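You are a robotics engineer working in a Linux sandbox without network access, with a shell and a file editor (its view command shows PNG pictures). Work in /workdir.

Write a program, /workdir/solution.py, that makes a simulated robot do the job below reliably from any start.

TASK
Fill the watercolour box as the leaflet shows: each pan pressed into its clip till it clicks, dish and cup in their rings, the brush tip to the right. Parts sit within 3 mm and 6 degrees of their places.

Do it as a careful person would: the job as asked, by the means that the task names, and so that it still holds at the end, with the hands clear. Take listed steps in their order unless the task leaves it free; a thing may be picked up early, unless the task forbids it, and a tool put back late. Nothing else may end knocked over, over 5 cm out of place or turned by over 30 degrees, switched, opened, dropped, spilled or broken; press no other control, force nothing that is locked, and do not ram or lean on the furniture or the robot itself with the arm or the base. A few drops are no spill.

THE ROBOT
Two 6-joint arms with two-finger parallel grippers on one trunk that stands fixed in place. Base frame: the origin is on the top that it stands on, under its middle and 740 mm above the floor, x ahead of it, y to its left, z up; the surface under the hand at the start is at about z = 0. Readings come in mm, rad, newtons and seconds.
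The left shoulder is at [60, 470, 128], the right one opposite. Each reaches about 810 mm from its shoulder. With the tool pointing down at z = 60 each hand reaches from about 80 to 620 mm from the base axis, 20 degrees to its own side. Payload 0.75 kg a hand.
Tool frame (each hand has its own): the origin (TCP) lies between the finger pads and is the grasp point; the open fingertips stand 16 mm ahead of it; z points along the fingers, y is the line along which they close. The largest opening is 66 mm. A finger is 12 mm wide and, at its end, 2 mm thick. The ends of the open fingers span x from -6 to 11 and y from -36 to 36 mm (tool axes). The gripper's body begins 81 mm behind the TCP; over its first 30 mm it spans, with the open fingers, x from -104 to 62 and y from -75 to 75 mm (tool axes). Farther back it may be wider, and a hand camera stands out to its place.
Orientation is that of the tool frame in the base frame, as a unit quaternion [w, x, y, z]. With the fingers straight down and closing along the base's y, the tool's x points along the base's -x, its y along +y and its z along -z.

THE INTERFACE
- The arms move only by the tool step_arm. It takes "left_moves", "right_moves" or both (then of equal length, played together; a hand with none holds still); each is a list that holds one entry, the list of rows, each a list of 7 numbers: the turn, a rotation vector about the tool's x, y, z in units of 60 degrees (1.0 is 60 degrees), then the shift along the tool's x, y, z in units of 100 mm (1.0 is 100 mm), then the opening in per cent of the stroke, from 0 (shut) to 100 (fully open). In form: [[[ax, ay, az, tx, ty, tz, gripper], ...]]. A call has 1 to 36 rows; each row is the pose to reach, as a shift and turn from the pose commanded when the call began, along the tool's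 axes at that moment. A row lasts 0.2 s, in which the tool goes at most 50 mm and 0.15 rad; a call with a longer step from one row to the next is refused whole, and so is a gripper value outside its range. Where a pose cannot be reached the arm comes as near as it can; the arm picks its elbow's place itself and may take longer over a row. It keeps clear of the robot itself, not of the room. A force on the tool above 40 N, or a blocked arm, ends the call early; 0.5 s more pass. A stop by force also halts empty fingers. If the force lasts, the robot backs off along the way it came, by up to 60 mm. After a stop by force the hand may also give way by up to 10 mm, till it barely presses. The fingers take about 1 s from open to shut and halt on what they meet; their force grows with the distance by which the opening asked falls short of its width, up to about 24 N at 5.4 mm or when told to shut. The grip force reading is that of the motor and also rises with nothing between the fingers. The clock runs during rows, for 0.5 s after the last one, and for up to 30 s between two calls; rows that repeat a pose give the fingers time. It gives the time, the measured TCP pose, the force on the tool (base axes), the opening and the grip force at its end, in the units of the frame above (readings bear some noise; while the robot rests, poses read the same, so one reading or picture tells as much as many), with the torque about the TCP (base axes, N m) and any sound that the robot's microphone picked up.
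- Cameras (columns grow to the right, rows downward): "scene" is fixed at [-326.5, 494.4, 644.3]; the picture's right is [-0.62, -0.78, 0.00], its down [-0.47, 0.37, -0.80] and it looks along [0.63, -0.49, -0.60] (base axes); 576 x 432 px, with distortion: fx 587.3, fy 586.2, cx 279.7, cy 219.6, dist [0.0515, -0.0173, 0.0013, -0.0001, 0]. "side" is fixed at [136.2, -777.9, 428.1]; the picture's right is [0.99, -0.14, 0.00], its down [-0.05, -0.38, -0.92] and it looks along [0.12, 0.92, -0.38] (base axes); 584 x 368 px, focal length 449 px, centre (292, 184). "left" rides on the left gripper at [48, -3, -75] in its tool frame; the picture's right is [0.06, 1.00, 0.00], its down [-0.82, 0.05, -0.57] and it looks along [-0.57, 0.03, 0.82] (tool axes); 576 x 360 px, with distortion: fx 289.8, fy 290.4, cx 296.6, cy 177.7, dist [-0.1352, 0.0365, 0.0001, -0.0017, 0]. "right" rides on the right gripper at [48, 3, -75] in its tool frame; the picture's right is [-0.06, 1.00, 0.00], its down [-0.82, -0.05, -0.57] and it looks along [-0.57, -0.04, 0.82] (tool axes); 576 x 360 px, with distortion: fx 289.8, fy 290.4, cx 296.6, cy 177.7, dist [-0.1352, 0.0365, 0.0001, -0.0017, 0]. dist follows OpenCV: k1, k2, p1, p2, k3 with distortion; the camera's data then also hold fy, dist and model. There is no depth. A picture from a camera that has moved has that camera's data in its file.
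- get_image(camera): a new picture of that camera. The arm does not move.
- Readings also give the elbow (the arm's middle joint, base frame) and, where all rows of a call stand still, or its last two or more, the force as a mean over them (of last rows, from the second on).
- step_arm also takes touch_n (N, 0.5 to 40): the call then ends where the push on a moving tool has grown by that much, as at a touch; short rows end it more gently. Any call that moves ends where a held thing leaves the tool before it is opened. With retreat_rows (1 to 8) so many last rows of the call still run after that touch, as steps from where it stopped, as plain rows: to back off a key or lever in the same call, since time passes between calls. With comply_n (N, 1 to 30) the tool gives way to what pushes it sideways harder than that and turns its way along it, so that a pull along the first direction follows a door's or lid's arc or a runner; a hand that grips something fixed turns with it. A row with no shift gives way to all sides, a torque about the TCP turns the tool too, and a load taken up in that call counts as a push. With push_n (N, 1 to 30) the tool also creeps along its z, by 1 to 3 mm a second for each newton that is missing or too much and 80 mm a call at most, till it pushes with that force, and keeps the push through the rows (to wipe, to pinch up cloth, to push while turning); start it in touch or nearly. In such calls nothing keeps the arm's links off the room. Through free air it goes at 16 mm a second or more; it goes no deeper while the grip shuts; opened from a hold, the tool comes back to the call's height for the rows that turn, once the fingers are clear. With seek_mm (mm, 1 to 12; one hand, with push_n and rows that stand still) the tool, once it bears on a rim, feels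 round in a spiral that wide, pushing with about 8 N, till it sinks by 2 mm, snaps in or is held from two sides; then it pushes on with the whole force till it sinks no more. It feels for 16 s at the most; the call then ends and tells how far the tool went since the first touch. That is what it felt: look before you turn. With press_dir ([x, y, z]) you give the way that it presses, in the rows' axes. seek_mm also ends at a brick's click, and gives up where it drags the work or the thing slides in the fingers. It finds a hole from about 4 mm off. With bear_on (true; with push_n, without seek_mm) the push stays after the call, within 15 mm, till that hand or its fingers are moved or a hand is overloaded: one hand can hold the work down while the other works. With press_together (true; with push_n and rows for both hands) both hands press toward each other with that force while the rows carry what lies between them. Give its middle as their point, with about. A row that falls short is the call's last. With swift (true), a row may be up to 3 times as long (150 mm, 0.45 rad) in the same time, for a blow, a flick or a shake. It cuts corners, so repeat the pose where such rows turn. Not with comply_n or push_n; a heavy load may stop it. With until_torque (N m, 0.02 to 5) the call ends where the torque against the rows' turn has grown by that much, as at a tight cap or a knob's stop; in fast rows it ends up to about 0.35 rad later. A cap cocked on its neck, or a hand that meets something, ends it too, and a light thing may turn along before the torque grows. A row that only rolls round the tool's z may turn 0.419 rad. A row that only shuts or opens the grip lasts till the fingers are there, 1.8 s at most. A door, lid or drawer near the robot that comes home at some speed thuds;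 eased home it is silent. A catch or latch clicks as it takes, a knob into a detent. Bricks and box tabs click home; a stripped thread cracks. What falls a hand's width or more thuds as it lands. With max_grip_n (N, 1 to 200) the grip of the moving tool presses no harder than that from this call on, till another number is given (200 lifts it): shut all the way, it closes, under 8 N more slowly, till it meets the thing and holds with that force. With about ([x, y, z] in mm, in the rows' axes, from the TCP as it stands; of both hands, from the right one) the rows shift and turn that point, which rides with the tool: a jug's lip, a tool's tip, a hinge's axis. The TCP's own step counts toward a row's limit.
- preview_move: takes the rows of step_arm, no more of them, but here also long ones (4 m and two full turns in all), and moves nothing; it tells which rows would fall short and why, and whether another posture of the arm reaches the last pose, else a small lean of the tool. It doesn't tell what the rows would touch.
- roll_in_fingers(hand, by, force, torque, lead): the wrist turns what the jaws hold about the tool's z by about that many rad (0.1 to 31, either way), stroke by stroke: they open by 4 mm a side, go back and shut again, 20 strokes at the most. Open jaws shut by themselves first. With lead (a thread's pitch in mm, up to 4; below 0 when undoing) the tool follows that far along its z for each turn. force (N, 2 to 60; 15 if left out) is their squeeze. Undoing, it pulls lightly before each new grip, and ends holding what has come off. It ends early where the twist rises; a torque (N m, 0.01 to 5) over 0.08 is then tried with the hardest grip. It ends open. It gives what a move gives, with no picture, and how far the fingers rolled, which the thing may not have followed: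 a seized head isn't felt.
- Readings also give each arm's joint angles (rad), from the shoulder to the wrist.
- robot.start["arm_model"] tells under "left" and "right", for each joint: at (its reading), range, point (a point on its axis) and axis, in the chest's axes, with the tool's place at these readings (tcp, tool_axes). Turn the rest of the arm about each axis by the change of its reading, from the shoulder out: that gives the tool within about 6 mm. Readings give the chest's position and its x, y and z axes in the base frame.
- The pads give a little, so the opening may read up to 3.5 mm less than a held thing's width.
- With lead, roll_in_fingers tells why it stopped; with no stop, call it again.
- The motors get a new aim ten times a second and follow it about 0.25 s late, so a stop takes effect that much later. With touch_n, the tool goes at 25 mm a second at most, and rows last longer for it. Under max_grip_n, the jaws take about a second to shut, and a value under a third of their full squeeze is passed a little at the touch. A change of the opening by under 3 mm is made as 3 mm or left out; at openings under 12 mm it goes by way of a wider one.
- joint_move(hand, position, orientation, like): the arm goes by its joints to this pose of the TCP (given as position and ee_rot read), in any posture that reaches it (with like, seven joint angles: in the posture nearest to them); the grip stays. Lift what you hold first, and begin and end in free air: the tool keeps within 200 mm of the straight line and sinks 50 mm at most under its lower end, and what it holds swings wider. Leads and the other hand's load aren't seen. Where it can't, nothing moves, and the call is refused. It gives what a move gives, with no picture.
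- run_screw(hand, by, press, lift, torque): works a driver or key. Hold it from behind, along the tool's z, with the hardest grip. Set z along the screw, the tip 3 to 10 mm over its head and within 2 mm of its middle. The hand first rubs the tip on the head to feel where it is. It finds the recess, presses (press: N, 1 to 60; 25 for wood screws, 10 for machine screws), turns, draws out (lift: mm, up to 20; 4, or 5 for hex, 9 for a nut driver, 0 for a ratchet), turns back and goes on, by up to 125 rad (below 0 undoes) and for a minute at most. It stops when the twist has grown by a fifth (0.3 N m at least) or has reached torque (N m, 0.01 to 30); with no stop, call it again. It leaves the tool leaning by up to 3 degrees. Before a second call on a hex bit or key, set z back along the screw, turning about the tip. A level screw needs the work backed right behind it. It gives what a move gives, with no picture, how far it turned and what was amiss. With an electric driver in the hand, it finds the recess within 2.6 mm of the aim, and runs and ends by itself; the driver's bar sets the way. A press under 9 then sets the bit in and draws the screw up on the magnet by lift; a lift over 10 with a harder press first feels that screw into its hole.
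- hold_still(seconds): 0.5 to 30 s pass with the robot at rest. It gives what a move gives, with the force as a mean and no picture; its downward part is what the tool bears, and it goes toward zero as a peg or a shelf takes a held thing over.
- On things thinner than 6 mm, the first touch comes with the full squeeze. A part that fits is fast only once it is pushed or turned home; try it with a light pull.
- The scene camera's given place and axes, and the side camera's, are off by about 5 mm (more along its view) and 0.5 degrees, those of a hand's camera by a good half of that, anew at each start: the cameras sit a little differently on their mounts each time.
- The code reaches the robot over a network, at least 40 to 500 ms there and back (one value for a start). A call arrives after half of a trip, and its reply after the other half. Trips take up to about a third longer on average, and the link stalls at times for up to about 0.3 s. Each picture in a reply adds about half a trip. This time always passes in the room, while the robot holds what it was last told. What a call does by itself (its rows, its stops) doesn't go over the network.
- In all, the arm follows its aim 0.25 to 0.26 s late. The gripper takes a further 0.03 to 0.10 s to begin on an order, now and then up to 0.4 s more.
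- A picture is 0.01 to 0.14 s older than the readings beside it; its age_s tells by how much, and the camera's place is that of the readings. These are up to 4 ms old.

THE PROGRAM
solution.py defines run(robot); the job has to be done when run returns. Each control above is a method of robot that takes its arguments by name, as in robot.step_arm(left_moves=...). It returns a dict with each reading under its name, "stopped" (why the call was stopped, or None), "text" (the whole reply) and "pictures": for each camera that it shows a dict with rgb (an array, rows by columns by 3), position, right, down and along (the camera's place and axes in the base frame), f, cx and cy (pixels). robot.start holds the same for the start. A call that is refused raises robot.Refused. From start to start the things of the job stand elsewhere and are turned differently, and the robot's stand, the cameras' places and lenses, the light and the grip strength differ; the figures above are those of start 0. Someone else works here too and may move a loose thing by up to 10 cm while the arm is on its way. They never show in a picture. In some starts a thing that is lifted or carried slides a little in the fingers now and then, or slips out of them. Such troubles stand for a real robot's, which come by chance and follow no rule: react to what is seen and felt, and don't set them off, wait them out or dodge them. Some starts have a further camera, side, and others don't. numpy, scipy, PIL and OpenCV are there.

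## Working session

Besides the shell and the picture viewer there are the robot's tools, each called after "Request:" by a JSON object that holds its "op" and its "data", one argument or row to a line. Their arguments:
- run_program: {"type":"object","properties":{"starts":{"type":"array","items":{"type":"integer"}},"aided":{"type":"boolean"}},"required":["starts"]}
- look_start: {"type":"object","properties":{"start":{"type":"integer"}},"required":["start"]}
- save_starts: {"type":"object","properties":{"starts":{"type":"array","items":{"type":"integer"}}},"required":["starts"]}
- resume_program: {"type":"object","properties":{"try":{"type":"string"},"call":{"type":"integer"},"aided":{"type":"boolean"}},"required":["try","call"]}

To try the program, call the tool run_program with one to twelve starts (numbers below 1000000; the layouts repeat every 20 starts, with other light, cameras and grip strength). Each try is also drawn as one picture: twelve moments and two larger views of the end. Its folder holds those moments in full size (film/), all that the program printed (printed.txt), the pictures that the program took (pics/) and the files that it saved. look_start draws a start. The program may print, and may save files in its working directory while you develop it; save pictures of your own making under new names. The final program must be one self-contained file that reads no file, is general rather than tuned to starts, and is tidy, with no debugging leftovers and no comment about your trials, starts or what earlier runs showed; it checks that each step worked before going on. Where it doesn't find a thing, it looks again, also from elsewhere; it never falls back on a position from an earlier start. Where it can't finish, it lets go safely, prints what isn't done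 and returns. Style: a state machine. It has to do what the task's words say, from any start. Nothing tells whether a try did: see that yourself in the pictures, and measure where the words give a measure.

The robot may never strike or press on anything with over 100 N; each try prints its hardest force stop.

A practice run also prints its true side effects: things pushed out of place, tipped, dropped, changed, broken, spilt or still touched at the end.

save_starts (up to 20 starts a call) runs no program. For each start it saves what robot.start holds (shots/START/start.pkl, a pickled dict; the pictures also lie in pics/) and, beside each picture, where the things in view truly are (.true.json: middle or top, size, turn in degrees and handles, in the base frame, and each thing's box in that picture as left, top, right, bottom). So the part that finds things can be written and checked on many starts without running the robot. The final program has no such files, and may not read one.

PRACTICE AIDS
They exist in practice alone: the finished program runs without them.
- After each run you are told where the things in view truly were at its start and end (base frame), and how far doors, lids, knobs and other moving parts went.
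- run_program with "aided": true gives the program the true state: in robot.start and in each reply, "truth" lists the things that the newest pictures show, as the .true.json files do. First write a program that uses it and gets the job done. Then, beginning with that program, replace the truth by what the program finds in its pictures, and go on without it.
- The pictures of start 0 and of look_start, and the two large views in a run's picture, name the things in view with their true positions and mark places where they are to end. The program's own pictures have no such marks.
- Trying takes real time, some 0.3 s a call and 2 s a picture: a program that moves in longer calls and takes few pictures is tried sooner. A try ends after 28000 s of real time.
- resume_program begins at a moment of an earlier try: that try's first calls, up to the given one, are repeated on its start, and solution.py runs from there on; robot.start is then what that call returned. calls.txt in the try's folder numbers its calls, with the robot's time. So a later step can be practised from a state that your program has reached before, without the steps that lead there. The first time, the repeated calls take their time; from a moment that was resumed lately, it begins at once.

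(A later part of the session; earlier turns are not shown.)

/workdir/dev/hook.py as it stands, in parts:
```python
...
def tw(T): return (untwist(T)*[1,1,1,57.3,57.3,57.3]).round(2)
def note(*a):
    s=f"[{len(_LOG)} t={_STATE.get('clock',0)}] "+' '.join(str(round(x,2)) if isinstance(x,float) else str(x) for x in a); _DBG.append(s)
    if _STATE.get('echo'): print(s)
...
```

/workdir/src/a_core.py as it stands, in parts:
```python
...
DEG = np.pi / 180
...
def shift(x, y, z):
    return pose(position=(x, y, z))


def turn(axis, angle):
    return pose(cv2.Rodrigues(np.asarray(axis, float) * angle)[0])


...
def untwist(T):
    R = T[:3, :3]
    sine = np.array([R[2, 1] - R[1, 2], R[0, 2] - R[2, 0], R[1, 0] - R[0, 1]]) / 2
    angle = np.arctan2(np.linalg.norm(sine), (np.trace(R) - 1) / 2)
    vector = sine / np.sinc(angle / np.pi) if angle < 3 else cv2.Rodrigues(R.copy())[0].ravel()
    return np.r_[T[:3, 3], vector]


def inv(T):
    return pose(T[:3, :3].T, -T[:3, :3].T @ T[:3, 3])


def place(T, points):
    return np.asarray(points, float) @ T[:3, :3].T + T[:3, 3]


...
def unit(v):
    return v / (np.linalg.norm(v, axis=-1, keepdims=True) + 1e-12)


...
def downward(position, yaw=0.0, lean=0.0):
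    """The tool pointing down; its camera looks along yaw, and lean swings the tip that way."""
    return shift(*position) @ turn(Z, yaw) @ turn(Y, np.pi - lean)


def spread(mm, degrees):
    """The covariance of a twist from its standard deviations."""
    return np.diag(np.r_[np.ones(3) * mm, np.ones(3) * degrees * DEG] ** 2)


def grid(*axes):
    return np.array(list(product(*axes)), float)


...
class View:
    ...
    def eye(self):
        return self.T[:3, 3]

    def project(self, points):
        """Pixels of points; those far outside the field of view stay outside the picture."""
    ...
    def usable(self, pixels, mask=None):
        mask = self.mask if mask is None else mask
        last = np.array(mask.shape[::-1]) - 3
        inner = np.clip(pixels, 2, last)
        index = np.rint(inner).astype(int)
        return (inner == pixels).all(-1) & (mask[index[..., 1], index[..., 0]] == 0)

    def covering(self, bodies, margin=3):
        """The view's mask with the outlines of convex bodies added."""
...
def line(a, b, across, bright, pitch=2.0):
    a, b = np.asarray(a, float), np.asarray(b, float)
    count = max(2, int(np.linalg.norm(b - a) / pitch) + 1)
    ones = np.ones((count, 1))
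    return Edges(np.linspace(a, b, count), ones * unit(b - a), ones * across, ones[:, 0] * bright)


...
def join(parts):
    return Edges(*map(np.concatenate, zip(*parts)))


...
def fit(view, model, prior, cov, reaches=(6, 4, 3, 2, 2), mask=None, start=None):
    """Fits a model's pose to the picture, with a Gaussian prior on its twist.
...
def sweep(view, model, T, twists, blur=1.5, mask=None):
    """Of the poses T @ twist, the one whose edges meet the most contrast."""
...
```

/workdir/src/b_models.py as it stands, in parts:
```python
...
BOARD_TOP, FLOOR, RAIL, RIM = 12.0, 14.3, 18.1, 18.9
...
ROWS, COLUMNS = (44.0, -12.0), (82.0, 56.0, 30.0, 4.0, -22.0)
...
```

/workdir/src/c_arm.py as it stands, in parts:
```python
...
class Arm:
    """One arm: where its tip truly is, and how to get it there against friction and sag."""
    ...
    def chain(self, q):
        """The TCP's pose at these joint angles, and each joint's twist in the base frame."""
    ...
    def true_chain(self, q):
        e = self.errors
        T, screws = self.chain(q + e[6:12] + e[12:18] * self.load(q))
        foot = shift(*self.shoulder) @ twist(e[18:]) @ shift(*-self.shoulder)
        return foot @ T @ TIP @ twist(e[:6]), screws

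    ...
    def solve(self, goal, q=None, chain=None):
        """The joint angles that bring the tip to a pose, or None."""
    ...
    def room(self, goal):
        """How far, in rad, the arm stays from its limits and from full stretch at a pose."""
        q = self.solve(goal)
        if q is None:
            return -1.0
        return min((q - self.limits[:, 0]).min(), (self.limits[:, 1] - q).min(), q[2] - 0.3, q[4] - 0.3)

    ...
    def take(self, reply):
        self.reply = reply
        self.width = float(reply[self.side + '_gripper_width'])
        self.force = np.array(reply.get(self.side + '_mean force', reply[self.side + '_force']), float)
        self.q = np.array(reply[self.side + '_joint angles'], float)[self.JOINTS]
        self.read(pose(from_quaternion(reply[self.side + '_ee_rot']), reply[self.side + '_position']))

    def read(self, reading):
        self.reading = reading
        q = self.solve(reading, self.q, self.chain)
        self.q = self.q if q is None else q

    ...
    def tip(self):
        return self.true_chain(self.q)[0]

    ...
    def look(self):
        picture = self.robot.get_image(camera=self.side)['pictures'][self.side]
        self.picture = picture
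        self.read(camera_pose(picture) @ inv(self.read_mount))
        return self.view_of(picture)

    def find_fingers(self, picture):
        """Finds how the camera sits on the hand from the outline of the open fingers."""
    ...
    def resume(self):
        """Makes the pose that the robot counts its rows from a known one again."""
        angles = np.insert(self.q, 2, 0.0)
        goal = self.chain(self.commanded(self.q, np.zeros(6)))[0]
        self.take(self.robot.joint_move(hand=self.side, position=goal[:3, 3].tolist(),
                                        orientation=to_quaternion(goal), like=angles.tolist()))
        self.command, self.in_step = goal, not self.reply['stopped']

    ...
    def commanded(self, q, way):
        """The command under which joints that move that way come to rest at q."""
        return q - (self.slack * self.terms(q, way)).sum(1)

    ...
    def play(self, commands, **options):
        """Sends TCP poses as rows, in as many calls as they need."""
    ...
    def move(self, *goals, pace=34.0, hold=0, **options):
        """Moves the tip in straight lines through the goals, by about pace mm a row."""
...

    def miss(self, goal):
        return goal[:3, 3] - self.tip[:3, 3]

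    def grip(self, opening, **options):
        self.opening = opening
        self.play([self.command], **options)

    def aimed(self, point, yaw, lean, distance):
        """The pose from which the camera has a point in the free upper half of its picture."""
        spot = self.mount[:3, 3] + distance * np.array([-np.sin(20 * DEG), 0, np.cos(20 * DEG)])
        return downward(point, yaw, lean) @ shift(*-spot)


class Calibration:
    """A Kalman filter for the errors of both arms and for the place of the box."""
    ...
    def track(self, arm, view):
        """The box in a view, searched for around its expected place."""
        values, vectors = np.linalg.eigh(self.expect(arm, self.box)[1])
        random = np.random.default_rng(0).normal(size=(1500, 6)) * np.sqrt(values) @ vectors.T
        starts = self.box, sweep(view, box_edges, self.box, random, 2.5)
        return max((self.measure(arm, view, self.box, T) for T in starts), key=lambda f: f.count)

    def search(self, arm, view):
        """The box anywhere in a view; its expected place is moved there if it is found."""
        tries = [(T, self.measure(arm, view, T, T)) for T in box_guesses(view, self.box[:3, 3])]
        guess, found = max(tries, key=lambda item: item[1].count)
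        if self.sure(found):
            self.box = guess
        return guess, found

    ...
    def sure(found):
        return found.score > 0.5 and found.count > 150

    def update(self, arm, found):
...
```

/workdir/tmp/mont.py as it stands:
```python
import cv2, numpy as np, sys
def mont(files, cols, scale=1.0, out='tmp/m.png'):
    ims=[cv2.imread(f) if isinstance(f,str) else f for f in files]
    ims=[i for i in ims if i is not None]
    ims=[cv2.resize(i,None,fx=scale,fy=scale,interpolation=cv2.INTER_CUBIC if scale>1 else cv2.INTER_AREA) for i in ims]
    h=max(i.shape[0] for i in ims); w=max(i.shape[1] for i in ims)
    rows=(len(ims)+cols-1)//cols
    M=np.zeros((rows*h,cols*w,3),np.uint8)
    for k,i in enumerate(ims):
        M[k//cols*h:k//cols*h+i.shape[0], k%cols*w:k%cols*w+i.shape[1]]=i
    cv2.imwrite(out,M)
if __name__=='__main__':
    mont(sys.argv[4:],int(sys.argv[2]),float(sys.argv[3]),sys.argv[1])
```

```bash
cd /workdir; cut -c1-200 runs/006_start13/dbg.txt
```

```text
[0 t=0] True [ 43.1   -2.77 -91.1 ]
[1 t=1.2] True [ 45.63   3.7  -94.07]
[3 t=4.2] left miss [ 0.9  -0.74 -2.38] [ 1.31 -7.62 -2.96 -3.44  5.27 -0.7 ]
[4 t=7.3] right miss [1.32 2.01 0.19] [-0.34 -5.86  6.01  1.52  2.69  0.64]
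[5 t=7.3] first 0.95 718 [299.39 -34.42   4.57  -0.02  -1.83   1.12]
[6 t=11.6] right miss [-0.42  1.1  -0.78] [ 1.91 -3.29 -1.66 -9.74  0.54  3.8 ]
[7 t=11.6] cal 0.94 823 [ 2.47 -0.33 -1.72  0.29 -0.11  0.13]
[8 t=14.5] right miss [ 0.74 -0.05  4.24] [ 0.26  7.17  4.86  3.59 -6.05 -8.8 ]
[9 t=14.5] cal 0.95 692 [-0.08  0.04 -1.01  0.14 -0.04 -0.02]
[10 t=18.5] right miss [-1.47 -0.01  1.17] [ 1.08  7.01 -6.56 -8.06  4.2   2.74]
[11 t=18.5] cal 0.93 598 [0.03 0.21 0.18 0.   0.07 0.02]
[13 t=25.9] right miss [1.54 0.11 4.22] [ 1.49  6.1   5.56  2.92 -4.43  9.31]
[14 t=25.9] cal 0.89 475 [-0.11  0.43  0.14 -0.2  -0.11 -0.13]
[15 t=29.4] right miss [-0.8  -0.01  2.74] [-1.35  4.98  2.18  0.37 -4.74  2.59]
[16 t=29.4] cal 0.88 480 [0.37 0.62 0.23 0.09 0.01 0.02]
[17 t=32.5] right miss [ 0.09 -0.48 -0.04] [  3.92   3.16  -6.64 -10.18   6.66  10.72]
[18 t=32.5] cal 0.87 334 [ 0.02  0.12 -0.05 -0.   -0.06 -0.06]
[19 t=34.6] right miss [-0.19  0.51  0.08] [ -2.39   0.88  -1.39   3.13   4.51 -10.67]
[20 t=34.6] cal 0.83 421 [-0.04  0.29  0.11  0.    0.06 -0.03]
[22 t=40.5] right miss [0.91 0.52 0.11] [ 6.41 -5.69  3.61 -4.6  -2.2   8.28]
[23 t=40.5] survey
[24 t=42.4] right miss [-1.08 -0.75 -1.15] [-1.2   4.54 -7.93  1.14  4.31  1.41]
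[25 t=42.4] survey
[26 t=44.3] right miss [ 0.19  0.24 -0.93] [-0.03  0.   -3.26 -0.28  5.32  0.23]
[27 t=44.3] survey
[27 t=44.3] slack [[ 1.79 -0.99 -0.01 -2.1   1.58  1.34]
 [ 0.   18.81 16.24  4.7   5.56  0.  ]
 [ 5.95  8.63  7.73  2.85  4.26  6.85]] err [-0.14 -0.5   0.27  1.13  1.02  0.81  0.    0.16  0.01  0.13 -0.04  0.  ]
[30 t=51.4] close porcelain mixing dish [ 430. -157.   20.] [-1.63  0.93 -0.93]
[34 t=62.6] close porcelain mixing dish [ 430. -157.   20.] [-1.38 -0.6   0.06]
[37 t=71.7] close copper water cup [ 347. -279.   29.] [1.12 2.32 0.89]
[39 t=76.3] close copper water cup [ 347. -279.   29.] [-0.75 -0.06  1.38]
[41 t=81.7] close pocket brush [ 225. -297.   23.] [-0.87 -1.94  0.98]
[43 t=86.6] close pocket brush [ 225. -297.   23.] [0.06 0.42 0.45]
[45 t=93.1] left miss [1.06 1.45 6.17] [ 2.71 11.    5.58  1.94 -5.05  6.36]
[46 t=93.1] first 0.9 677 [299.82 -34.3   -2.49   1.43  -0.46  -0.05]
[47 t=96.8] left miss [ 0.59 -2.37  2.86] [-1.95 -1.29  9.16 -3.89 -2.39 -1.71]
[48 t=96.8] cal 0.71 618 [ 1.56  0.23  0.64 -0.29 -0.14 -0.26]
[49 t=99.7] left miss [ 1.45 -2.09  2.91] [ 0.82 -4.1  15.87 -0.74 -9.21  0.84]
[50 t=99.7] cal 0.75 551 [-0.3   0.19  0.03  0.06  0.23  0.03]
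[51 t=103.8] left miss [-1.3  -0.18 -0.5 ] [-0.49  3.55 -7.74 -4.48  5.72  1.09]
[52 t=103.8] cal 0.77 516 [-0.58 -0.35 -0.43  0.14  0.38  0.04]
[54 t=111.3] left miss [ 0.27 -0.61  6.9 ] [-1.35 13.09  0.95  3.03  0.38 -5.84]
[55 t=111.3] cal 0.89 496 [ 0.66 -0.25  0.   -0.19 -0.24 -0.07]
[56 t=114.8] left miss [-0.19  0.59  2.65] [-0.25  3.67  3.26  1.91 -5.94  0.64]
[57 t=114.8] cal 0.85 493 [-0.04  0.01 -0.43  0.13 -0.03  0.07]
[58 t=117.9] left miss [-1.24 -1.57  1.41] [-4.2   0.18  4.29  1.93 -1.95 -5.51]
[59 t=117.9] cal 0.88 397 [-0.43  0.17  0.11  0.01 -0.14 -0.07]
[60 t=120.0] left miss [-0.13 -0.36 -2.1 ] [ 0.36 -2.48 -3.97 -4.78  7.35  4.87]
[61 t=120.0] cal 0.87 487 [-0.08 -0.35  0.08 -0.02 -0.12 -0.04]
[63 t=126.0] left miss [-1.04 -0.13 -2.57] [ -7.39  -8.8   -1.25   3.45  -0.47 -10.8 ]
[64 t=126.0] survey
[65 t=128.2] left miss [-1.81  1.32 -0.63] [-2.18  6.72 -9.    0.09  2.55 -0.36]
[66 t=128.2] survey
[67 t=130.1] left miss [-0.3   1.45 -1.02] [ 3.28  4.87 -8.86 -1.15  5.35  3.6 ]
[68 t=130.1] survey
[69 t=132.0] left miss [-0.99  0.62 -0.32] [-2.1   3.8  -5.77  2.79  2.03 -2.85]
[70 t=132.0] survey
[70 t=132.0] slack [[-0.97 -1.14 -1.53 -2.07  1.82 -0.49]
 [ 0.   20.32 18.2   1.87 -4.38  0.  ]
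 [ 5.93  9.08  8.96  4.11  4.13  7.04]] err [ 0.15 -0.56  0.02  0.78 -0.46 -0.2   0.    0.14 -0.17  0.06 -0.05  0.  ]
[73 t=139.3] close paint pan [126. 207.   6.] [-1.26 -0.24  1.99]
[75 t=144.3] close paint pan [126. 207.   6.] [-0.96 -0.5   0.32]
[77 t=149.6] close paint pan [153.  50.  10.] [ 1.2   1.56 -1.35]
[81 t=160.8] close paint pan [153.  50.  10.] [-1.88  0.81  0.23]
[84 t=168.8] close paint pan [174. 290.  14.] [ 1.22 -0.54  1.84]
[86 t=174.0] close paint pan [174. 290.  14.] [-1.63  1.14  0.71]
[89 t=181.7] close paint pan [275. 109.  18.] [1.05 0.35 1.1 ]
```

```bash
cd /workdir; cat >> src/b_models.py <<'E'


# ---------------------------------------------------------------- the pans

# A pan's frame is at its middle, with x along its length and z out of the paint.
PAN = np.array([15.0, 9.5, 6.0])
PAINT = np.array([13.6, 8.1, 6.0])
CORNERS = grid((-1, 1), (-1, 1), (-1, 1))


def pan_lines():
    axes, outline = np.eye(3), []
    for k, first, second in product(range(3), (1, -1), (1, -1)):
        faces = np.array([first * axes[(k + 1) % 3], second * axes[(k + 2) % 3]])
        out, run = faces.sum(0), axes[k] * (PAN[k] - 1.2)
        outline.append((faces, line(out * PAN - run, out * PAN + run, out, -1, 1.0)))
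    paint = []
    for k, side in product((0, 1), (1, -1)):
        middle, run = (side * axes[k] + Z) * PAINT, axes[1 - k] * (PAINT[1 - k] - 1.2)
        paint.append(line(middle - run, middle + run, side * axes[k], 1, 1.0))
    return outline, join(paint)


PAN_OUTLINE, PAINT_OUTLINE = pan_lines()


def pan_edges(eye):
    parts = [edges for faces, edges in PAN_OUTLINE if (faces @ eye > abs(faces) @ PAN).sum() == 1]
    return join(parts + [PAINT_OUTLINE] * int(unit(eye - PAINT * Z)[2] > 0.2))
E
python3 - <<'E'
s=open('/workdir/src/c_arm.py').read()
s=s.replace('''    def miss(self, goal):''','''    def press(self, point, force, rows=4):
        """Pushes on a point that the hand touches, by winding up each soft joint for its share."""
        torque = self.true_chain(self.q)[1].T @ np.r_[force, np.cross(point, force)]
        way = np.clip(torque / self.STIFFNESS / 0.003, -1, 1)
        shares = np.minimum(np.arange(1, rows + 3) / rows, 1)
        self.play([self.chain(self.commanded(self.q, way) + torque / self.STIFFNESS * k)[0] for k in shares])

    def miss(self, goal):''')
open('/workdir/src/c_arm.py','w').write(s)
E
cat > dev/e5.py <<'E'

CAL=[((0,100),-90,25,300),((0,30),-90,15,200),((0,60),-160,0,200),((0,50),0,0,190),((0,60),45,-20,220),((0,40),90,-20,170),((20,-10),90,-25,150)]
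def TRUTH(robot):
    out=[]
    for r in [robot.start]+[e[2] for e in _LOG]:
        for t in r.get('truth') or []:
            if not any(t['centre']==o['centre'] and t['name']==o['name'] for o in out): out.append(t)
    return out
def near_truth(c):
    return [(t['name'][:9],t['centre'],t['yaw'],t['tilt']) for t in _STATE.get('truth',[]) if np.hypot(*(np.array(t['centre'][:2])-c[:2]))<14 or 'paint box' in t['name']]
def run(robot):
    arms=[Arm(robot,'left'),Arm(robot,'right')]; C=Calibration(arms); a,R=arms
    for x in arms: x.find_fingers(robot.start['pictures'][x.side]); x.resume()
    R.move(downward((250,-420,200)))
    a.move(a.aimed((250,-20,16),-70*DEG,12*DEG,340)); g,f=C.search(a,a.look()); C.update(a,f)
    for (dx,dy),yaw,lean,d in CAL:
        T=a.aimed(place(C.box,(dx,dy,16)),yaw*DEG,lean*DEG,d)
        if a.room(T)<.05: continue
        a.move(T); f=C.track(a,a.look()); C.update(a,f)
    pans=[t for t in TRUTH(robot) if t['name']=='paint pan' and t['tilt']<3 and t['centre'][2]==18 and t['centre'][0]<C.box[0,3]+110]
    box=C.box; LEAN=-20*DEG; seated=[]
    up=lambda P,z:shift(0,0,max(0,z-P[2,3]))@P
    def reach(T,tol=.7,n=4,**k):
        for i in range(n):
            a.move(T,**k); m=a.miss(T); note('   reach',m)
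            if np.hypot(*m[:2])<tol and abs(m[2])<1.5*tol: break
    for i,(t,off) in enumerate(zip(pans,[(0,0),(0,0),(0,1.2),(1.2,0),(0,-2),(-2,0),(2,2)])):
      try:
        note('=== pan',i,off)
        T=shift(*t['centre'])@turn(Z,(t['yaw']+90)*DEG)
        grasp=lambda T,h:T@downward((0,0,0),(90+h)*DEG,LEAN)
        h=max((0,180),key=lambda h:min(a.room(grasp(T,h)),.3)+1e-3*a.room(grasp(T,h)))
        a.opening=44; hov=shift(0,0,32)@grasp(T,h); a.move(up(a.tip,70),up(hov,70),hov); v=a.look()
        n=np.arange(-12,12.1,1.5); T=sweep(v,pan_edges,T,grid(n,n,[-4,0,4],[0],[0],[-.06,0,.06]),2)
        f=fit(v,pan_edges,T,spread(4,(1,1,5))); note('pan',tw(f.T),f.score,t['centre'])
        G=grasp(f.T,h); a.move(shift(0,0,12)@G); reach(G,1.0,pace=6)
        hand=inv(a.tip)@f.T
        a.grip(0); note('grip',a.width,a.reply['left_grip_force'],a.force)
        hand[1,3]=0; v=a.look(); f=fit(v,pan_edges,a.tip@hand,spread(1.5,2)); note('hand',tw(inv(hand)@inv(a.tip)@f.T),f.score); hand=inv(a.tip)@f.T
        a.move(shift(0,0,12)@a.tip,pace=8)
        slot=shift(ROWS[i%2],COLUMNS[i//2+(i>3)],FLOOR+6)@turn(Z,h*DEG)
        goal=lambda dz,o=(0,0):box@shift(*o,dz)@slot@inv(hand)
        a.move(up(a.tip,60),goal(40),goal(28))
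        def see(cov):
            nonlocal box,hand
            v=a.look(); f=fit(v,pan_edges,a.tip@hand,spread(.5,1)); 
            m=v.covering([place(f.T,CORNERS*PAN)]+[place(box@s,CORNERS*PAN) for s in seated],4)
            b=fit(v,box_edges,box,cov,mask=m); 
            note('see hand',tw(inv(hand)@inv(a.tip)@f.T),round(f.score,2),'box',tw(inv(box@slot)@b.T@slot),round(b.score,2),b.count)
            hand=inv(a.tip)@f.T; box=b.T; e=tw(inv(box@slot@turn(Z,-h*DEG))@f.T@turn(Z,-h*DEG)); note('  pan in slot',e,'F',a.force); return e
        see(spread(2,.7))
        reach(goal(7,off),.5,3,pace=10); see(spread(.7,.3)); reach(goal(6.5,off),.35,5); see(spread(.4,.2))
        a.move(goal(0,off),pace=2,hold=1); e=see(spread(.7,.4))
        if e[2]>2.2 and i>3:
            a.press(place(a.tip@hand,(0,0,-6)),-3*Z,2); see(spread(.7,.4))
            a.take(robot.step_arm(left_moves=[[[0,0,0,0,0,0,0]]*3],push_n=20,seek_mm=4,press_dir=[float(x) for x in a.tip[:3,:3].T@-Z]))
            note('seek',a.reply['stopped']); see(spread(2,1)); a.in_step=False
        else:
          for F in(4,10,17,25):
            a.press(place(a.tip@hand,(0,0,-6)),-F*Z,2); note('press',F); see(spread(.7,.4))
        note(near_truth((box@slot)[:3,3]))
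        if a.in_step: a.move(a.tip); a.grip(40); a.move(shift(0,0,28)@a.tip,pace=10)
        else:
            a.grip(40); a.play([shift(0,0,45)@a.command]); a.resume()
        v=a.look(); seated.append(slot)
        b=fit(v,box_edges,box,spread(2,.7),mask=v.covering([place(box@s,CORNERS*PAN) for s in seated],4)); box=b.T
        f=fit(v,pan_edges,box@slot,spread(2,4)); note('after',tw(inv(box@slot@turn(Z,-h*DEG))@f.T@turn(Z,-h*DEG)),f.score,near_truth((box@slot)[:3,3]))
      except Trouble as e:
        note('TROUBLE',e); a.opening=44; a.play([shift(0,0,50)@a.command]); a.resume()
    a.move(shift(0,0,80)@a.tip); a.look()
    print('ok')
E
cat src/a_core.py src/b_models.py src/c_arm.py dev/e5.py dev/hook.py > solution.py; python3 -c "import solution"
```

```text
(no output)
```

Request:
{"op": "run_program", "data": {
  "starts": [0],
  "aided": true
}}

```text
start 0: the program ran to its end; ended at 332 s after 257 calls; force stops 0; side effects: none; picture: runs/007_start0/film.png
truly, at the start (base frame, mm): porcelain mixing dish middle [367.0, -177.0, 20.0], turned -154.0 degrees; copper water cup middle [396.0, -259.0, 29.0], turned -153.0 degrees; pocket brush middle [226.0, -246.0, 23.0], turned -90.0 degrees; paint pan middle [323.0, 222.0, 18.0], turned 162.0 degrees; paint pan middle [254.0, 241.0, 18.0], turned 98.0 degrees; paint pan middle [427.0, 192.0, 18.0], turned -177.0 degrees; paint pan middle [191.0, 162.0, 18.0], turned -88.0 degrees; paint pan middle [381.0, 291.0, 18.0], turned 77.0 degrees; paint pan middle [375.0, 211.0, 18.0], turned -91.0 degrees; paint pan middle [182.0, 316.0, 18.0], turned -74.0 degrees; paint pan middle [305.0, 263.0, 18.0], turned -93.0 degrees; paint pan middle [189.0, 225.0, 18.0], turned -20.0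 degrees; paint pan middle [270.0, 150.0, 18.0], turned -79.0 degrees; enamel paint box middle [295.0, 10.0, 20.0], turned -90.0 degrees; watercolour ware board middle [320.0, 10.0, 12.0], turned -90.0 degrees; watercolour box leaflet middle [590.0, 62.0, 133.0], turned -86.0 degrees
truly, at the end (base frame, mm): porcelain mixing dish middle [367.0, -177.0, 20.0], turned -154.0 degrees; copper water cup middle [396.0, -259.0, 29.0], turned -153.0 degrees; pocket brush middle [225.0, -246.0, 23.0], turned -90.0 degrees; paint pan middle [342.0, 114.0, 26.0], turned -81.0 degrees; paint pan middle [280.0, 106.0, 22.0], turned -90.0 degrees; paint pan middle [427.0, 192.0, 18.0], turned -177.0 degrees; paint pan middle [349.0, 81.0, 25.0], turned 92.0 degrees; paint pan middle [280.0, 81.0, 22.0], turned -90.0 degrees; paint pan middle [335.0, 28.0, 22.0], turned 90.0 degrees; paint pan middle [280.0, 29.0, 22.0], turned 91.0 degrees; paint pan middle [343.0, 171.0, 18.0], turned -88.0 degrees; paint pan middle [189.0, 225.0, 18.0], turned -20.0 degrees; paint pan middle [270.0, 150.0, 18.0], turned -79.0 degrees; enamel paint box middle [292.0, 25.0, 20.0], turned -90.0 degrees; watercolour ware board middle [320.0, 10.0, 12.0], turned -90.0 degrees; watercolour box leaflet middle [590.0, 62.0, 133.0], turned -86.0 degrees
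ok
```

```bash
cd /workdir; grep -v "reach" runs/007_start0/dbg.txt | cut -c1-210 | sed 's/  */ /g' | head -62; grep -c . runs/007_start0/dbg.txt; grep -E "text|TROUB|seek" runs/007_start0/dbg.txt
```

```text
[20 t=32.3] === pan 0 (0, 0)
[22 t=37.5] pan [ 322.68 220.79 15.96 -0.05 0.16 -108.17] 1.0 [323.0, 222.0, 18.0]
[26 t=42.2] grip 29.0 24.1 [ 1.48 -1.36 -0.61]
[27 t=42.2] hand [ 0. 0.51 0.14 -0.56 -0.03 -0.07] 1.0
[30 t=48.1] see hand [-0.05 -0.03 -0.02 -0.53 0.2 0.24] 0.96 box [ 0.06 0.28 0.36 0.04 -0.12 0.02] 0.89 224
[30 t=48.1] pan in slot [-0.78 0.05 29.77 -0.59 0.28 -0.14] F [ 0.6 -0.6 2.1]
[34 t=51.2] see hand [-0.06 0. 0.11 -0.04 0.24 -0.05] 1.0 box [-0.19 0.08 -0.21 0.06 0.17 0.01] 0.83 161
[34 t=51.2] pan in slot [ 0.48 -0.12 7.01 -0.01 -0.11 -0.13] F [ 4.4 -3.8 -1.2]
[36 t=52.3] see hand [ 0. -0.02 0.07 -0.13 0.1 0.01] 1.0 box [ 0.49 0.16 0.02 0.03 0.04 -0.02] 0.79 144
[36 t=52.3] pan in slot [-0.07 0.39 6.06 -0.17 0.02 0.09] F [ 2.4 -2.3 1.2]
[38 t=54.2] see hand [-0. 0.08 -0.06 0.69 0.14 0.04] 1.0 box [-0.38 0.31 -0.15 0.04 0.01 0.16] 0.8 136
[38 t=54.2] pan in slot [-0.29 0.47 1.05 0.53 0.15 0.04] F [0.7 0. 4.7]
[39 t=55.8] press 4
[40 t=55.8] see hand [-0.01 -0. 0. 0.1 0.11 0.01] 1.0 box [-0.3 0.32 0.19 0.09 0.01 0.03] 0.83 141
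[40 t=55.8] pan in slot [-0.28 0.53 1.02 0.51 0.1 0.22] F [ 3.03 -3.21 7.53]
[41 t=57.5] press 10
[42 t=57.5] see hand [-0.01 -0. 0.02 0.05 0.06 0.02] 0.99 box [-0.02 0. 0.05 0.06 0. 0.01] 0.82 140
[42 t=57.5] pan in slot [-0.29 0.53 0.99 0.51 0.17 0.25] F [ 4.38 -5.15 9.52]
[43 t=59.1] press 17
[44 t=59.1] see hand [-0. 0. 0.01 0.01 0.01 -0.01] 1.0 box [-0.15 0.1 0.04 0.06 0.05 0.03] 0.81 137
[44 t=59.1] pan in slot [-0.31 0.54 0.97 0.46 0.18 0.22] F [ 4.92 -6.74 13.27]
[45 t=60.8] press 25
[46 t=60.8] see hand [ 0.01 -0. -0.01 -0.02 -0.01 -0.03] 1.0 box [-0.18 -0.13 -0.03 0.05 0.04 0.03] 0.81 137
[46 t=60.8] pan in slot [-0.34 0.55 0.89 0.55 0.05 0.2 ] F [ 3.81 -5.55 19.66]
[46 t=60.8] [('paint pan', [338.0, 93.0, 23.0], -90.0, 2), ('enamel pa', [295.0, 11.0, 20.0], -90.0, 0)]
[50 t=64.2] after [ 0.17 0.19 0.86 0.56 -0.25 -0.01] 0.99 [('paint pan', [338.0, 93.0, 23.0], -90.0, 0), ('enamel pa', [295.0, 11.0, 20.0], -90.0, 0)]
[50 t=64.2] === pan 1 (0, 0)
[53 t=71.3] pan [ 253.23 240.26 15.97 -0.18 0.04 -172.26] 1.0 [254.0, 241.0, 18.0]
[58 t=76.7] grip 29.0 24.3 [ 1.1 -1.8 -0.58]
[59 t=76.7] hand [-0.06 -0.28 0.35 -0.69 0.28 0.19] 1.0
[63 t=84.8] see hand [-0.01 -0.01 -0.1 -0.56 0.06 0.07] 0.93 box [ 0.15 0.02 -0.1 -0.02 0.28 0.03] 0.87 202
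[63 t=84.8] pan in slot [-0.21 0.97 28.88 -0.79 -0.38 0.21] F [0. 0.2 1.4]
[67 t=88.2] see hand [-0.04 0. 0.1 -0.12 0.13 0.06] 0.99 box [-0.03 0.08 0.23 0.01 -0.09 -0.04] 0.93 188
[67 t=88.2] pan in slot [1.28 0.51 7.16 0.12 0.09 0.35] F [ 0.4 1.5 -1.5]
[73 t=92.6] see hand [ 0. 0.05 -0.01 0.51 0.11 0.01] 1.0 box [ 0.07 0.41 -0.2 -0.04 0.03 0.02] 0.89 194
[73 t=92.6] pan in slot [-0.4 -0.92 6.88 0.32 0.13 0.14] F [-0.1 -1.6 -0.6]
[75 t=94.5] see hand [ 0.01 0.01 0.2 0.19 0.16 -0.02] 1.0 box [ 0.03 -0.22 -0.02 -0.01 -0.08 -0.02] 0.88 174
[75 t=94.5] pan in slot [-0.71 -0.7 2.28 0.01 0.21 0.23] F [-1. 2.6 8.5]
[76 t=96.2] press 4
[77 t=96.2] see hand [-0. 0. -0.11 0.13 0.06 0.03] 1.0 box [-0.29 -0.12 0.16 0.05 0.02 0.01] 0.91 172
[77 t=96.2] pan in slot [-0.55 -0.02 1.26 0.3 0.23 0.04] F [0.24 0.53 6.1 ]
[78 t=97.8] press 10
[79 t=97.8] see hand [-0.01 0.01 -0.04 0.08 0.12 0.05] 1.0 box [ 0.01 0.04 -0.01 -0.04 0.04 -0.01] 0.92 173
[79 t=97.8] pan in slot [-0.6 0.01 1.14 0.45 0.31 0.14] F [ 1.38 -2.52 10.85]
[80 t=99.5] press 17
[81 t=99.5] see hand [-0.01 0. -0. 0.05 0.08 -0.01] 1.0 box [ 0.11 0.25 0.14 0.01 -0.04 -0. ] 0.91 171
[81 t=99.5] pan in slot [-0.61 0.02 1.03 0.59 0.53 0.18] F [ 1.49 -2.09 15.32]
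[82 t=101.2] press 25
[83 t=101.2] see hand [ 0. -0. 0.03 0.02 0.01 0. ] 1.0 box [-0.15 0.2 -0.04 -0.05 -0.01 0.03] 0.91 171
[83 t=101.2] pan in slot [-0.6 0.01 1.02 0.72 0.62 0.14] F [ 1.82 -3.56 20.45]
[83 t=101.2] [('paint pan', [282.0, 93.0, 23.0], -90.0, 1), ('enamel pa', [294.0, 11.0, 20.0], -90.0, 0)]
[87 t=104.6] after [-0.03 0.18 -0.34 0.39 0.48 0.34] 1.0 [('paint pan', [282.0, 93.0, 22.0], -89.0, 0), ('enamel pa', [294.0, 11.0, 20.0], -90.0, 0)]
[87 t=104.6] === pan 2 (0, 1.2)
[90 t=112.1] pan [190.96 161.27 16.28 0.19 0.02 2.57] 0.99 [191.0, 162.0, 18.0]
[93 t=115.8] grip 29.0 24.1 [-0.49 -0.03 2.13]
[94 t=115.8] hand [ 0.03 -0.99 1.03 0.38 -0.22 0.16] 1.0
[98 t=124.1] see hand [ 0.01 -0.01 -0.02 0.15 0.01 0.14] 0.81 box [ 0.17 0.58 -0.02 -0.06 0.15 -0.02] 0.86 242
[98 t=124.1] pan in slot [ 0. 0.35 29.7 -0.6 -0.27 -0.18] F [ 0.6 -1.6 1.8]
[101 t=126.4] see hand [0.04 0.04 0.06 0.47 0.05 0.01] 0.98 box [-0.11 -0.18 0.15 -0.16 -0.08 0.04] 0.84 159
[101 t=126.4] pan in slot [ 0.1 1.04 7.78 -0.76 -0.23 -0.1 ] F [-3.7 4.7 0.7]
[107 t=131.0] see hand [-0. -0. -0.11 0.14 0.07 0.03] 1.0 box [-0.27 -0.26 -0.2 -0.01 0.02 -0.01] 0.74 155
[107 t=131.0] pan in slot [-0.37 1.58 6.45 -0.07 0.02 -0.22] F [-1.9 1.8 -2. ]
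234
[182 t=230.6]   text: the left tool went since the first touch: [-0.3, 2.8, -2.9]
[182 t=230.6]   text: stopped in row 3 (left hand): it sank and bears again, or is held from two sides; the commanded pose is now the measured one
[182 t=230.6] seek stopped in row 3 (left hand): it sank and bears again, or is held from two sides; the commanded pose is now the measured one
[213 t=281.4]   text: the left tool went since the first touch: [-3.4, 8.1, -0.1]
[213 t=281.4] seek None
```

```bash
cd /workdir; grep -v -E "reach|see hand" runs/007_start0/dbg.txt | cut -c1-190 | sed 's/  */ /g' | tail -n +41; grep reach runs/007_start0/dbg.txt | sed 's/.*reach//' | head -40 | tr '\n' ' '
```

```text
[98 t=124.1] pan in slot [ 0. 0.35 29.7 -0.6 -0.27 -0.18] F [ 0.6 -1.6 1.8]
[101 t=126.4] pan in slot [ 0.1 1.04 7.78 -0.76 -0.23 -0.1 ] F [-3.7 4.7 0.7]
[107 t=131.0] pan in slot [-0.37 1.58 6.45 -0.07 0.02 -0.22] F [-1.9 1.8 -2. ]
[109 t=132.9] pan in slot [-0.48 0.59 1.56 0.42 0.09 0.02] F [0.7 0.1 5.1]
[110 t=134.5] press 4
[111 t=134.5] pan in slot [-0.47 0.53 1.6 0.7 0.06 -0.06] F [ 0.35 -0.25 7.22]
[112 t=136.2] press 10
[113 t=136.2] pan in slot [-0.53 0.56 1.68 0.78 -0.08 0.11] F [ 2.1 -2.53 10.19]
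[114 t=137.9] press 17
[115 t=137.9] pan in slot [-0.52 0.56 1.66 0.9 -0.16 0.07] F [ 1.47 -2.33 16.46]
[116 t=139.6] press 25
[117 t=139.6] pan in slot [-0.53 0.53 1.54 1.25 -0.01 0.08] F [ 3.26 -4.44 22.95]
[117 t=139.6] [('paint pan', [337.0, 68.0, 23.0], 90.0, 2), ('enamel pa', [294.0, 11.0, 20.0], -90.0, 0)]
[121 t=142.9] after [-0.26 0.62 -0.14 1. -0.34 -0.02] 1.0 [('paint pan', [338.0, 68.0, 22.0], 90.0, 0), ('enamel pa', [294.0, 11.0, 20.0], -90.0, 0)]
[121 t=142.9] === pan 3 (1.2, 0)
[124 t=150.7] pan [379.91 290.09 16.54 -0.07 -0.36 166.93] 1.0 [381.0, 291.0, 18.0]
[127 t=154.5] grip 29.0 23.9 [ 0.8 -0.86 2.03]
[128 t=154.5] hand [-0.01 0.31 0.82 -0.61 0.58 0.17] 1.0
[132 t=163.2] pan in slot [-0.06 -2.13 27.41 -0.95 -0.43 -0.27] F [ 0.1 -0.1 1.5]
[136 t=166.4] pan in slot [ 1.23 0.18 7.62 0.36 -0.41 -0.27] F [ 1.2 -2.2 0.4]
[142 t=171.0] pan in slot [ 0.88 0.01 6.57 0.09 -0.13 -0.11] F [-1.1 0.5 -1.4]
[144 t=172.9] pan in slot [ 1.14 -0.47 2.3 0.15 -0.44 -0.12] F [-2.4 2.5 8.5]
[145 t=174.6] press 4
[146 t=174.6] pan in slot [ 0.23 0.36 1.31 0.93 -0.52 -0.35] F [ 0.14 -0.82 5.35]
[147 t=176.3] press 10
[148 t=176.3] pan in slot [ 0.21 0.51 1.32 1.13 -0.59 -0.46] F [ 1.87 -3.99 7.29]
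[149 t=177.9] press 17
[150 t=177.9] pan in slot [ 0.15 0.49 1.31 1.28 -0.61 -0.4 ] F [ 4.49 -7.04 11.95]
[151 t=179.6] press 25
[152 t=179.6] pan in slot [ 0.15 0.48 1.22 1.5 -0.77 -0.43] F [ 4.02 -7.86 18.37]
[152 t=179.6] [('paint pan', [282.0, 68.0, 23.0], -90.0, 2), ('enamel pa', [294.0, 12.0, 20.0], -90.0, 0)]
[156 t=183.0] after [-0.06 0.48 -0.49 1.12 -0.49 0.02] 1.0 [('paint pan', [282.0, 68.0, 22.0], -90.0, 0), ('enamel pa', [294.0, 12.0, 20.0], -90.0, 0)]
[156 t=183.0] === pan 4 (0, -2)
[159 t=190.3] pan [374.38 210.08 16.12 0.25 -0.04 -0.94] 1.0 [375.0, 211.0, 18.0]
[162 t=194.5] grip 29.0 23.8 [ 0.81 -0.39 3.31]
[163 t=194.5] hand [ 0.04 -0.54 0.34 0.58 -0.4 0.19] 1.0
[167 t=202.8] pan in slot [-0.28 -0.61 28.87 -0.33 0.17 -0.45] F [ 1. -1.1 1.4]
[171 t=206.0] pan in slot [-0.26 -3.17 7.89 -0.04 -0.04 -0.18] F [ 0.3 -1.2 -2. ]
[177 t=210.4] pan in slot [ 0.05 -2.52 7.08 0.05 -0.23 -0.05] F [-1.7 2.3 -1.1]
[179 t=212.3] pan in slot [ 0.09 -3.4 3.8 -0.52 -0.46 0.05] F [ 1. -1.1 5.9]
[181 t=214.0] pan in slot [-0.05 -3.32 3.72 -0.59 -0.36 -0.02] F [-0.4 0.79 4.01]
[182 t=230.6] text: the left tool went since the first touch: [-0.3, 2.8, -2.9]
[182 t=230.6] text: stopped in row 3 (left hand): it sank and bears again, or is held from two sides; the commanded pose is now the measured one
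[182 t=230.6] seek stopped in row 3 (left hand): it sank and bears again, or is held from two sides; the commanded pose is now the measured one
[183 t=230.6] pan in slot [-0.46 0.11 1.42 -1.52 0.15 -0.33] F [ 0.25 1.48 10.23]
[183 t=230.6] [('paint pan', [337.0, 15.0, 24.0], 90.0, 1), ('enamel pa', [294.0, 12.0, 20.0], -90.0, 0)]
[187 t=233.5] after [-0.11 0.3 -0.26 0.13 -0.1 -0.34] 1.0 [('paint pan', [338.0, 15.0, 22.0], 90.0, 0), ('enamel pa', [294.0, 11.0, 20.0], -90.0, 0)]
[187 t=233.5] === pan 5 (-2, 0)
[190 t=240.5] pan [181.05 315.38 15.46 0.09 -0.09 15.87] 1.0 [182.0, 316.0, 18.0]
[196 t=247.0] grip 29.0 24.4 [-0.36 0.95 3.26]
[197 t=247.0] hand [ 0.06 -0.53 0.27 0.47 -0.36 -0.18] 0.99
[201 t=255.1] pan in slot [ 0.02 -0.28 28.84 -0.73 -0.49 -0.47] F [-0.2 -1.4 2.3]
[203 t=256.6] pan in slot [-1.61 0.32 7.16 0.37 0.07 0.04] F [-0.4 -0.1 1.6]
[208 t=260.4] pan in slot [-2.01 0.54 6.39 0.07 -0.19 -0.05] F [-1. 2.2 -1.8]
[210 t=262.3] pan in slot [-1.12 0.2 2.44 -0.31 -0.5 -0.28] F [-0.5 1.9 4.9]
[212 t=263.9] pan in slot [-0.79 0.22 2.07 -0.41 -0.5 -0.29] F [ 2.17 -3.63 4.77]
[213 t=281.4] text: the left tool went since the first touch: [-3.4, 8.1, -0.1]
[213 t=281.4] seek None
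[214 t=281.4] pan in slot [-2.33 7.49 2.95 0.05 -1.46 1.21] F [ 0.06 -2.02 9.21]
[214 t=281.4] [('paint pan', [278.0, 24.0, 23.0], 91.0, 1), ('enamel pa', [290.0, 19.0, 20.0], -89.0, 0)]
[218 t=284.3] after [-1.85 0.6 2.28 1.79 -0.98 0.48] 0.46 [('paint pan', [278.0, 24.0, 22.0], 91.0, 0), ('enamel pa', [289.0, 20.0, 20.0], -89.0, 0)]
[218 t=284.3] === pan 6 (2, 2)
[221 t=291.9] pan [293.03 259.4 22. 0.01 0. -2.56] 0.01 [305.0, 263.0, 18.0]
[226 t=297.4] grip 0.0 17.1 [-1.54 1.28 -0.19]
[227 t=297.4] hand [ 0.06 0.35 -0.16 0.32 -0.02 -0.79] 0.07
[231 t=305.9] pan in slot [ 3.08 -2.2 26. -0.97 -0.23 -0.9 ] F [ 0.8 -0.7 1.7]
[235 t=308.8] pan in slot [ 0.64 2.73 5.75 0.47 -0.3 -0.21] F [ 2.6 -3.2 -1.5]
[241 t=313.5] pan in slot [ 0.71 2.71 6.69 0.01 0.01 -0.14] F [ 1.4 -2. 0.3]
[243 t=315.5] pan in slot [ 1.29 1.92 0.87 0.18 -0.04 0.27] F [-1.4 -0.8 1.7]
[244 t=317.2] press 4
[245 t=317.2] pan in slot [-0.95 5.28 -3.31 0.85 0.24 0.14] F [ 0.49 -1.25 3.25]
[246 t=318.9] press 10
[247 t=318.9] pan in slot [-0.97 4.95 -3.2 0.88 0.12 0.27] F [ 4.34 -6.96 11.2 ]
[248 t=320.6] press 17
[249 t=320.6] pan in slot [-0.79 3.39 -3.02 1.05 -0.03 -0.13] F [ 1.76 -4.56 15.47]
[250 t=322.2] press 25
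[251 t=322.2] pan in slot [-0.8 3.13 -2.95 1.06 -0.07 -0.44] F [ 4.77 -8.83 20.27]
[251 t=322.2] [('enamel pa', [289.0, 20.0, 20.0], -89.0, 0)]
[255 t=330.4] after [-1.06 -0.83 -1.26 -0.79 0.38 0.12] 0.41 [('enamel pa', [292.0, 25.0, 20.0], -90.0, 0)]
 [-0.76  1.45  0.95]  [-0.16  0.03  0.85]  [ 0.12  0.59 -0.42]  [ 0.39 -0.48  0.77]  [-0.28  0.43  0.25]  [-0.08 -0.02  0.43]  [-0.01 -0.08  1.63]  [ 0.5  -0.9   0.99]  [ 0.39 -0.7   0.79]  [0.36 0.98 0.26]  [ 1.05 -1.02  0.97]  [-1.37 -0.19  0.04]  [-0.74  1.09 -0.44]  [ 1.65 -0.19  0.27]  [0.52 0.08 0.26]  [-0.05 -0.9   0.56]  [ 0.19  1.24 -0.19]  [0.38 0.72 0.69]  [-0.23  0.28 -0.81]  [ 0.15  0.21 -0.72]  [ 0.01 -0.09 -1.17]  [-0.13  0.39 -1.02]  [ 0.04  0.92 -0.86]  [-0.05  0.18  0.55]  [ 0.45 -0.17 -0.18]  [-0.18  0.32  0.74]  [ 1.4  1.6 -2.2]  [ 0.88  1.29 -1.51]  [-0.16 -0.04 -0.5 ]  [ 1.91  0.73 -0.29]  [ 0.49 -0.6   0.33]  [ 1.49  0.5  -0.06]  [ 0.66  0.5  -0.17]  [ 0.31  0.3  -0.18]  [0.31 0.36 0.35]  [ 0.56 -0.52  0.54]  [0.54 0.08 1.06]  [ 0.32  1.46 -0.42]  [0.29 0.7  0.51]  [0.81 0.59 0.93] 
```

```bash
cd /workdir; cat > tmp/lib.py <<'E'
import sys,pickle,time,json; sys.path[:0]=['dev','tmp','src']
exec(''.join(open(f'src/{f}.py').read() for f in('a_core','b_models','c_arm')))
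from mont import mont
np.set_printoptions(suppress=True,linewidth=200,precision=2)
def tw(T): return (untwist(T)*[1,1,1,57.3,57.3,57.3]).round(2)
class Rb: pass
def load(run,ncal=8):
    """calibrates on the first pictures of each arm, returns all views"""
    st,log=pickle.load(open(f'runs/{run}/log.pkl','rb')); r=Rb(); r.start=st
    arms={s:Arm(r,s) for s in('left','right')}; C=Calibration(list(arms.values())); seen={'left':0,'right':0}; first=True; V=[]; truth=[]
    for a in arms.values(): a.find_fingers(st['pictures'][a.side])
    for ps in(0,1):
      for i,(n,kw,rep) in enumerate(log):
        if isinstance(rep,tuple) or n=='preview_move': continue
        for t in rep.get('truth') or []:
            if not any(t['centre']==o['centre'] for o in truth): truth.append(t)
        if n!='get_image':
            for a in arms.values(): a.take(rep)
        elif kw['camera'] in arms:
            a=arms[kw['camera']]; r.get_image=lambda camera:rep
            if ps==0:
                if seen[a.side]>=ncal: continue
                v=a.look(); seen[a.side]+=1; f=C.search(a,v)[1] if first else C.track(a,v); first=False
                if C.sure(f): C.update(a,f)
            else:
                v=a.look(); v.i=i+1; v.side=a.side; v.tip=a.tip; v.raw=a.picture['rgb']; v.width=a.width; V.append(v)
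    return C,arms,V,truth
def draw(v,items,crop=None,s=1):
    x0,y0,x1,y1=crop or (0,0,576,360); im=cv2.resize(np.ascontiguousarray(v.raw[y0:y1,x0:x1,::-1]),None,fx=s,fy=s,interpolation=cv2.INTER_CUBIC)
    for model,T in items:
        for u in v.project(place(T,model(place(inv(T),v.eye)).points)):
            x,y=np.rint((u-[x0,y0]+.5)*s-.5).astype(int)
            if 0<=x<im.shape[1]-1 and 0<=y<im.shape[0]-1: im[y:y+1+(s>2),x:x+1+(s>2)]=(255,0,255)
    return im
E
cat > tmp/p2.py <<'E'
exec(open('tmp/lib.py').read())
from scipy.optimize import least_squares
OBS=[];poses=[]
for run,last in(('006_start13',999),('007_start0',24)):
    C,arms,V,truth=load(run); print(run,tw(C.box),[a.errors[18:21] for a in arms.values()])
    for t in truth[:16]:
        if t['name']!='paint pan' or t['tilt']>2 or t['centre'][2]!=18: continue
        T0=shift(*t['centre'])@turn(Z,(t['yaw']+90)*DEG); A=np.zeros((3,3)); b=np.zeros(3); obs=[]; zs=[]
        for v in V:
            if v.i>last: continue
            T=T0@shift(0,0,-2)
            if not v.usable(v.project(place(T,CORNERS*PAN*1.4))).all() or np.linalg.norm(v.eye-T[:3,3])>330: continue
            bx=fit(v,box_edges,C.box,spread(.5,.2))
            if bx.count>300: v=__import__('copy').copy(v); v.T=C.box@inv(bx.T)@v.T
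            n=np.arange(-5,5.1,1); T=sweep(v,pan_edges,T,grid(n,n,[0],[0],[0],[0]),1); f=fit(v,pan_edges,T,spread(2,1.5),(3,2,2))
            if f.score<.8: continue
            d=unit(place(f.T,(0,0,6))-v.eye); P=np.eye(3)-np.outer(d,d); A+=P; b+=P@v.eye; obs.append((v,f.T)); zs.append(f.T[2,3])
        if len(obs)>2:
            c=np.linalg.solve(A,b); print(t['centre'],c,np.sqrt(np.diag(np.linalg.inv(A))*.1),np.array(zs))
E
export OMP_NUM_THREADS=1 OPENBLAS_NUM_THREADS=1; python3 tmp/p2.py
```

```text
006_start13 [294.25 -42.43   0.     0.     0.    -0.38] [array([-0.32,  0.25, -2.09]), array([ 0.12, -0.34, -0.73])]
[305.0, 161.0, 18.0] [305.74 158.49  21.86] [0.21 0.2  0.38] [15.14 14.36 13.25]
[366.0, 114.0, 18.0] [366.4  111.06  22.18] [0.22 0.23 0.4 ] [14.89 13.75 14.42]
[375.0, 161.0, 18.0] [375.58 157.96  22.25] [0.25 0.2  0.45] [14.07 14.62 14.17]
[189.0, 154.0, 18.0] [189.36 152.68  22.2 ] [0.19 0.19 0.29] [14.8  14.73 14.73 14.55]
[275.0, 109.0, 18.0] [275.35 106.81  22.29] [0.14 0.15 0.23] [14.37 14.71 13.84 13.91 15.32 15.35]
007_start0 [295.29   8.94   0.     0.     0.     0.17] [array([ 0.58, -0.21, -1.  ]), array([0., 0., 0.])]
[375.0, 211.0, 18.0] [374.56 209.89  21.98] [0.26 0.27 0.45] [13.75 13.46 15.27]
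[270.0, 150.0, 18.0] [269.86 148.05  23.31] [0.18 0.22 0.33] [14.09 13.23 13.97]
```

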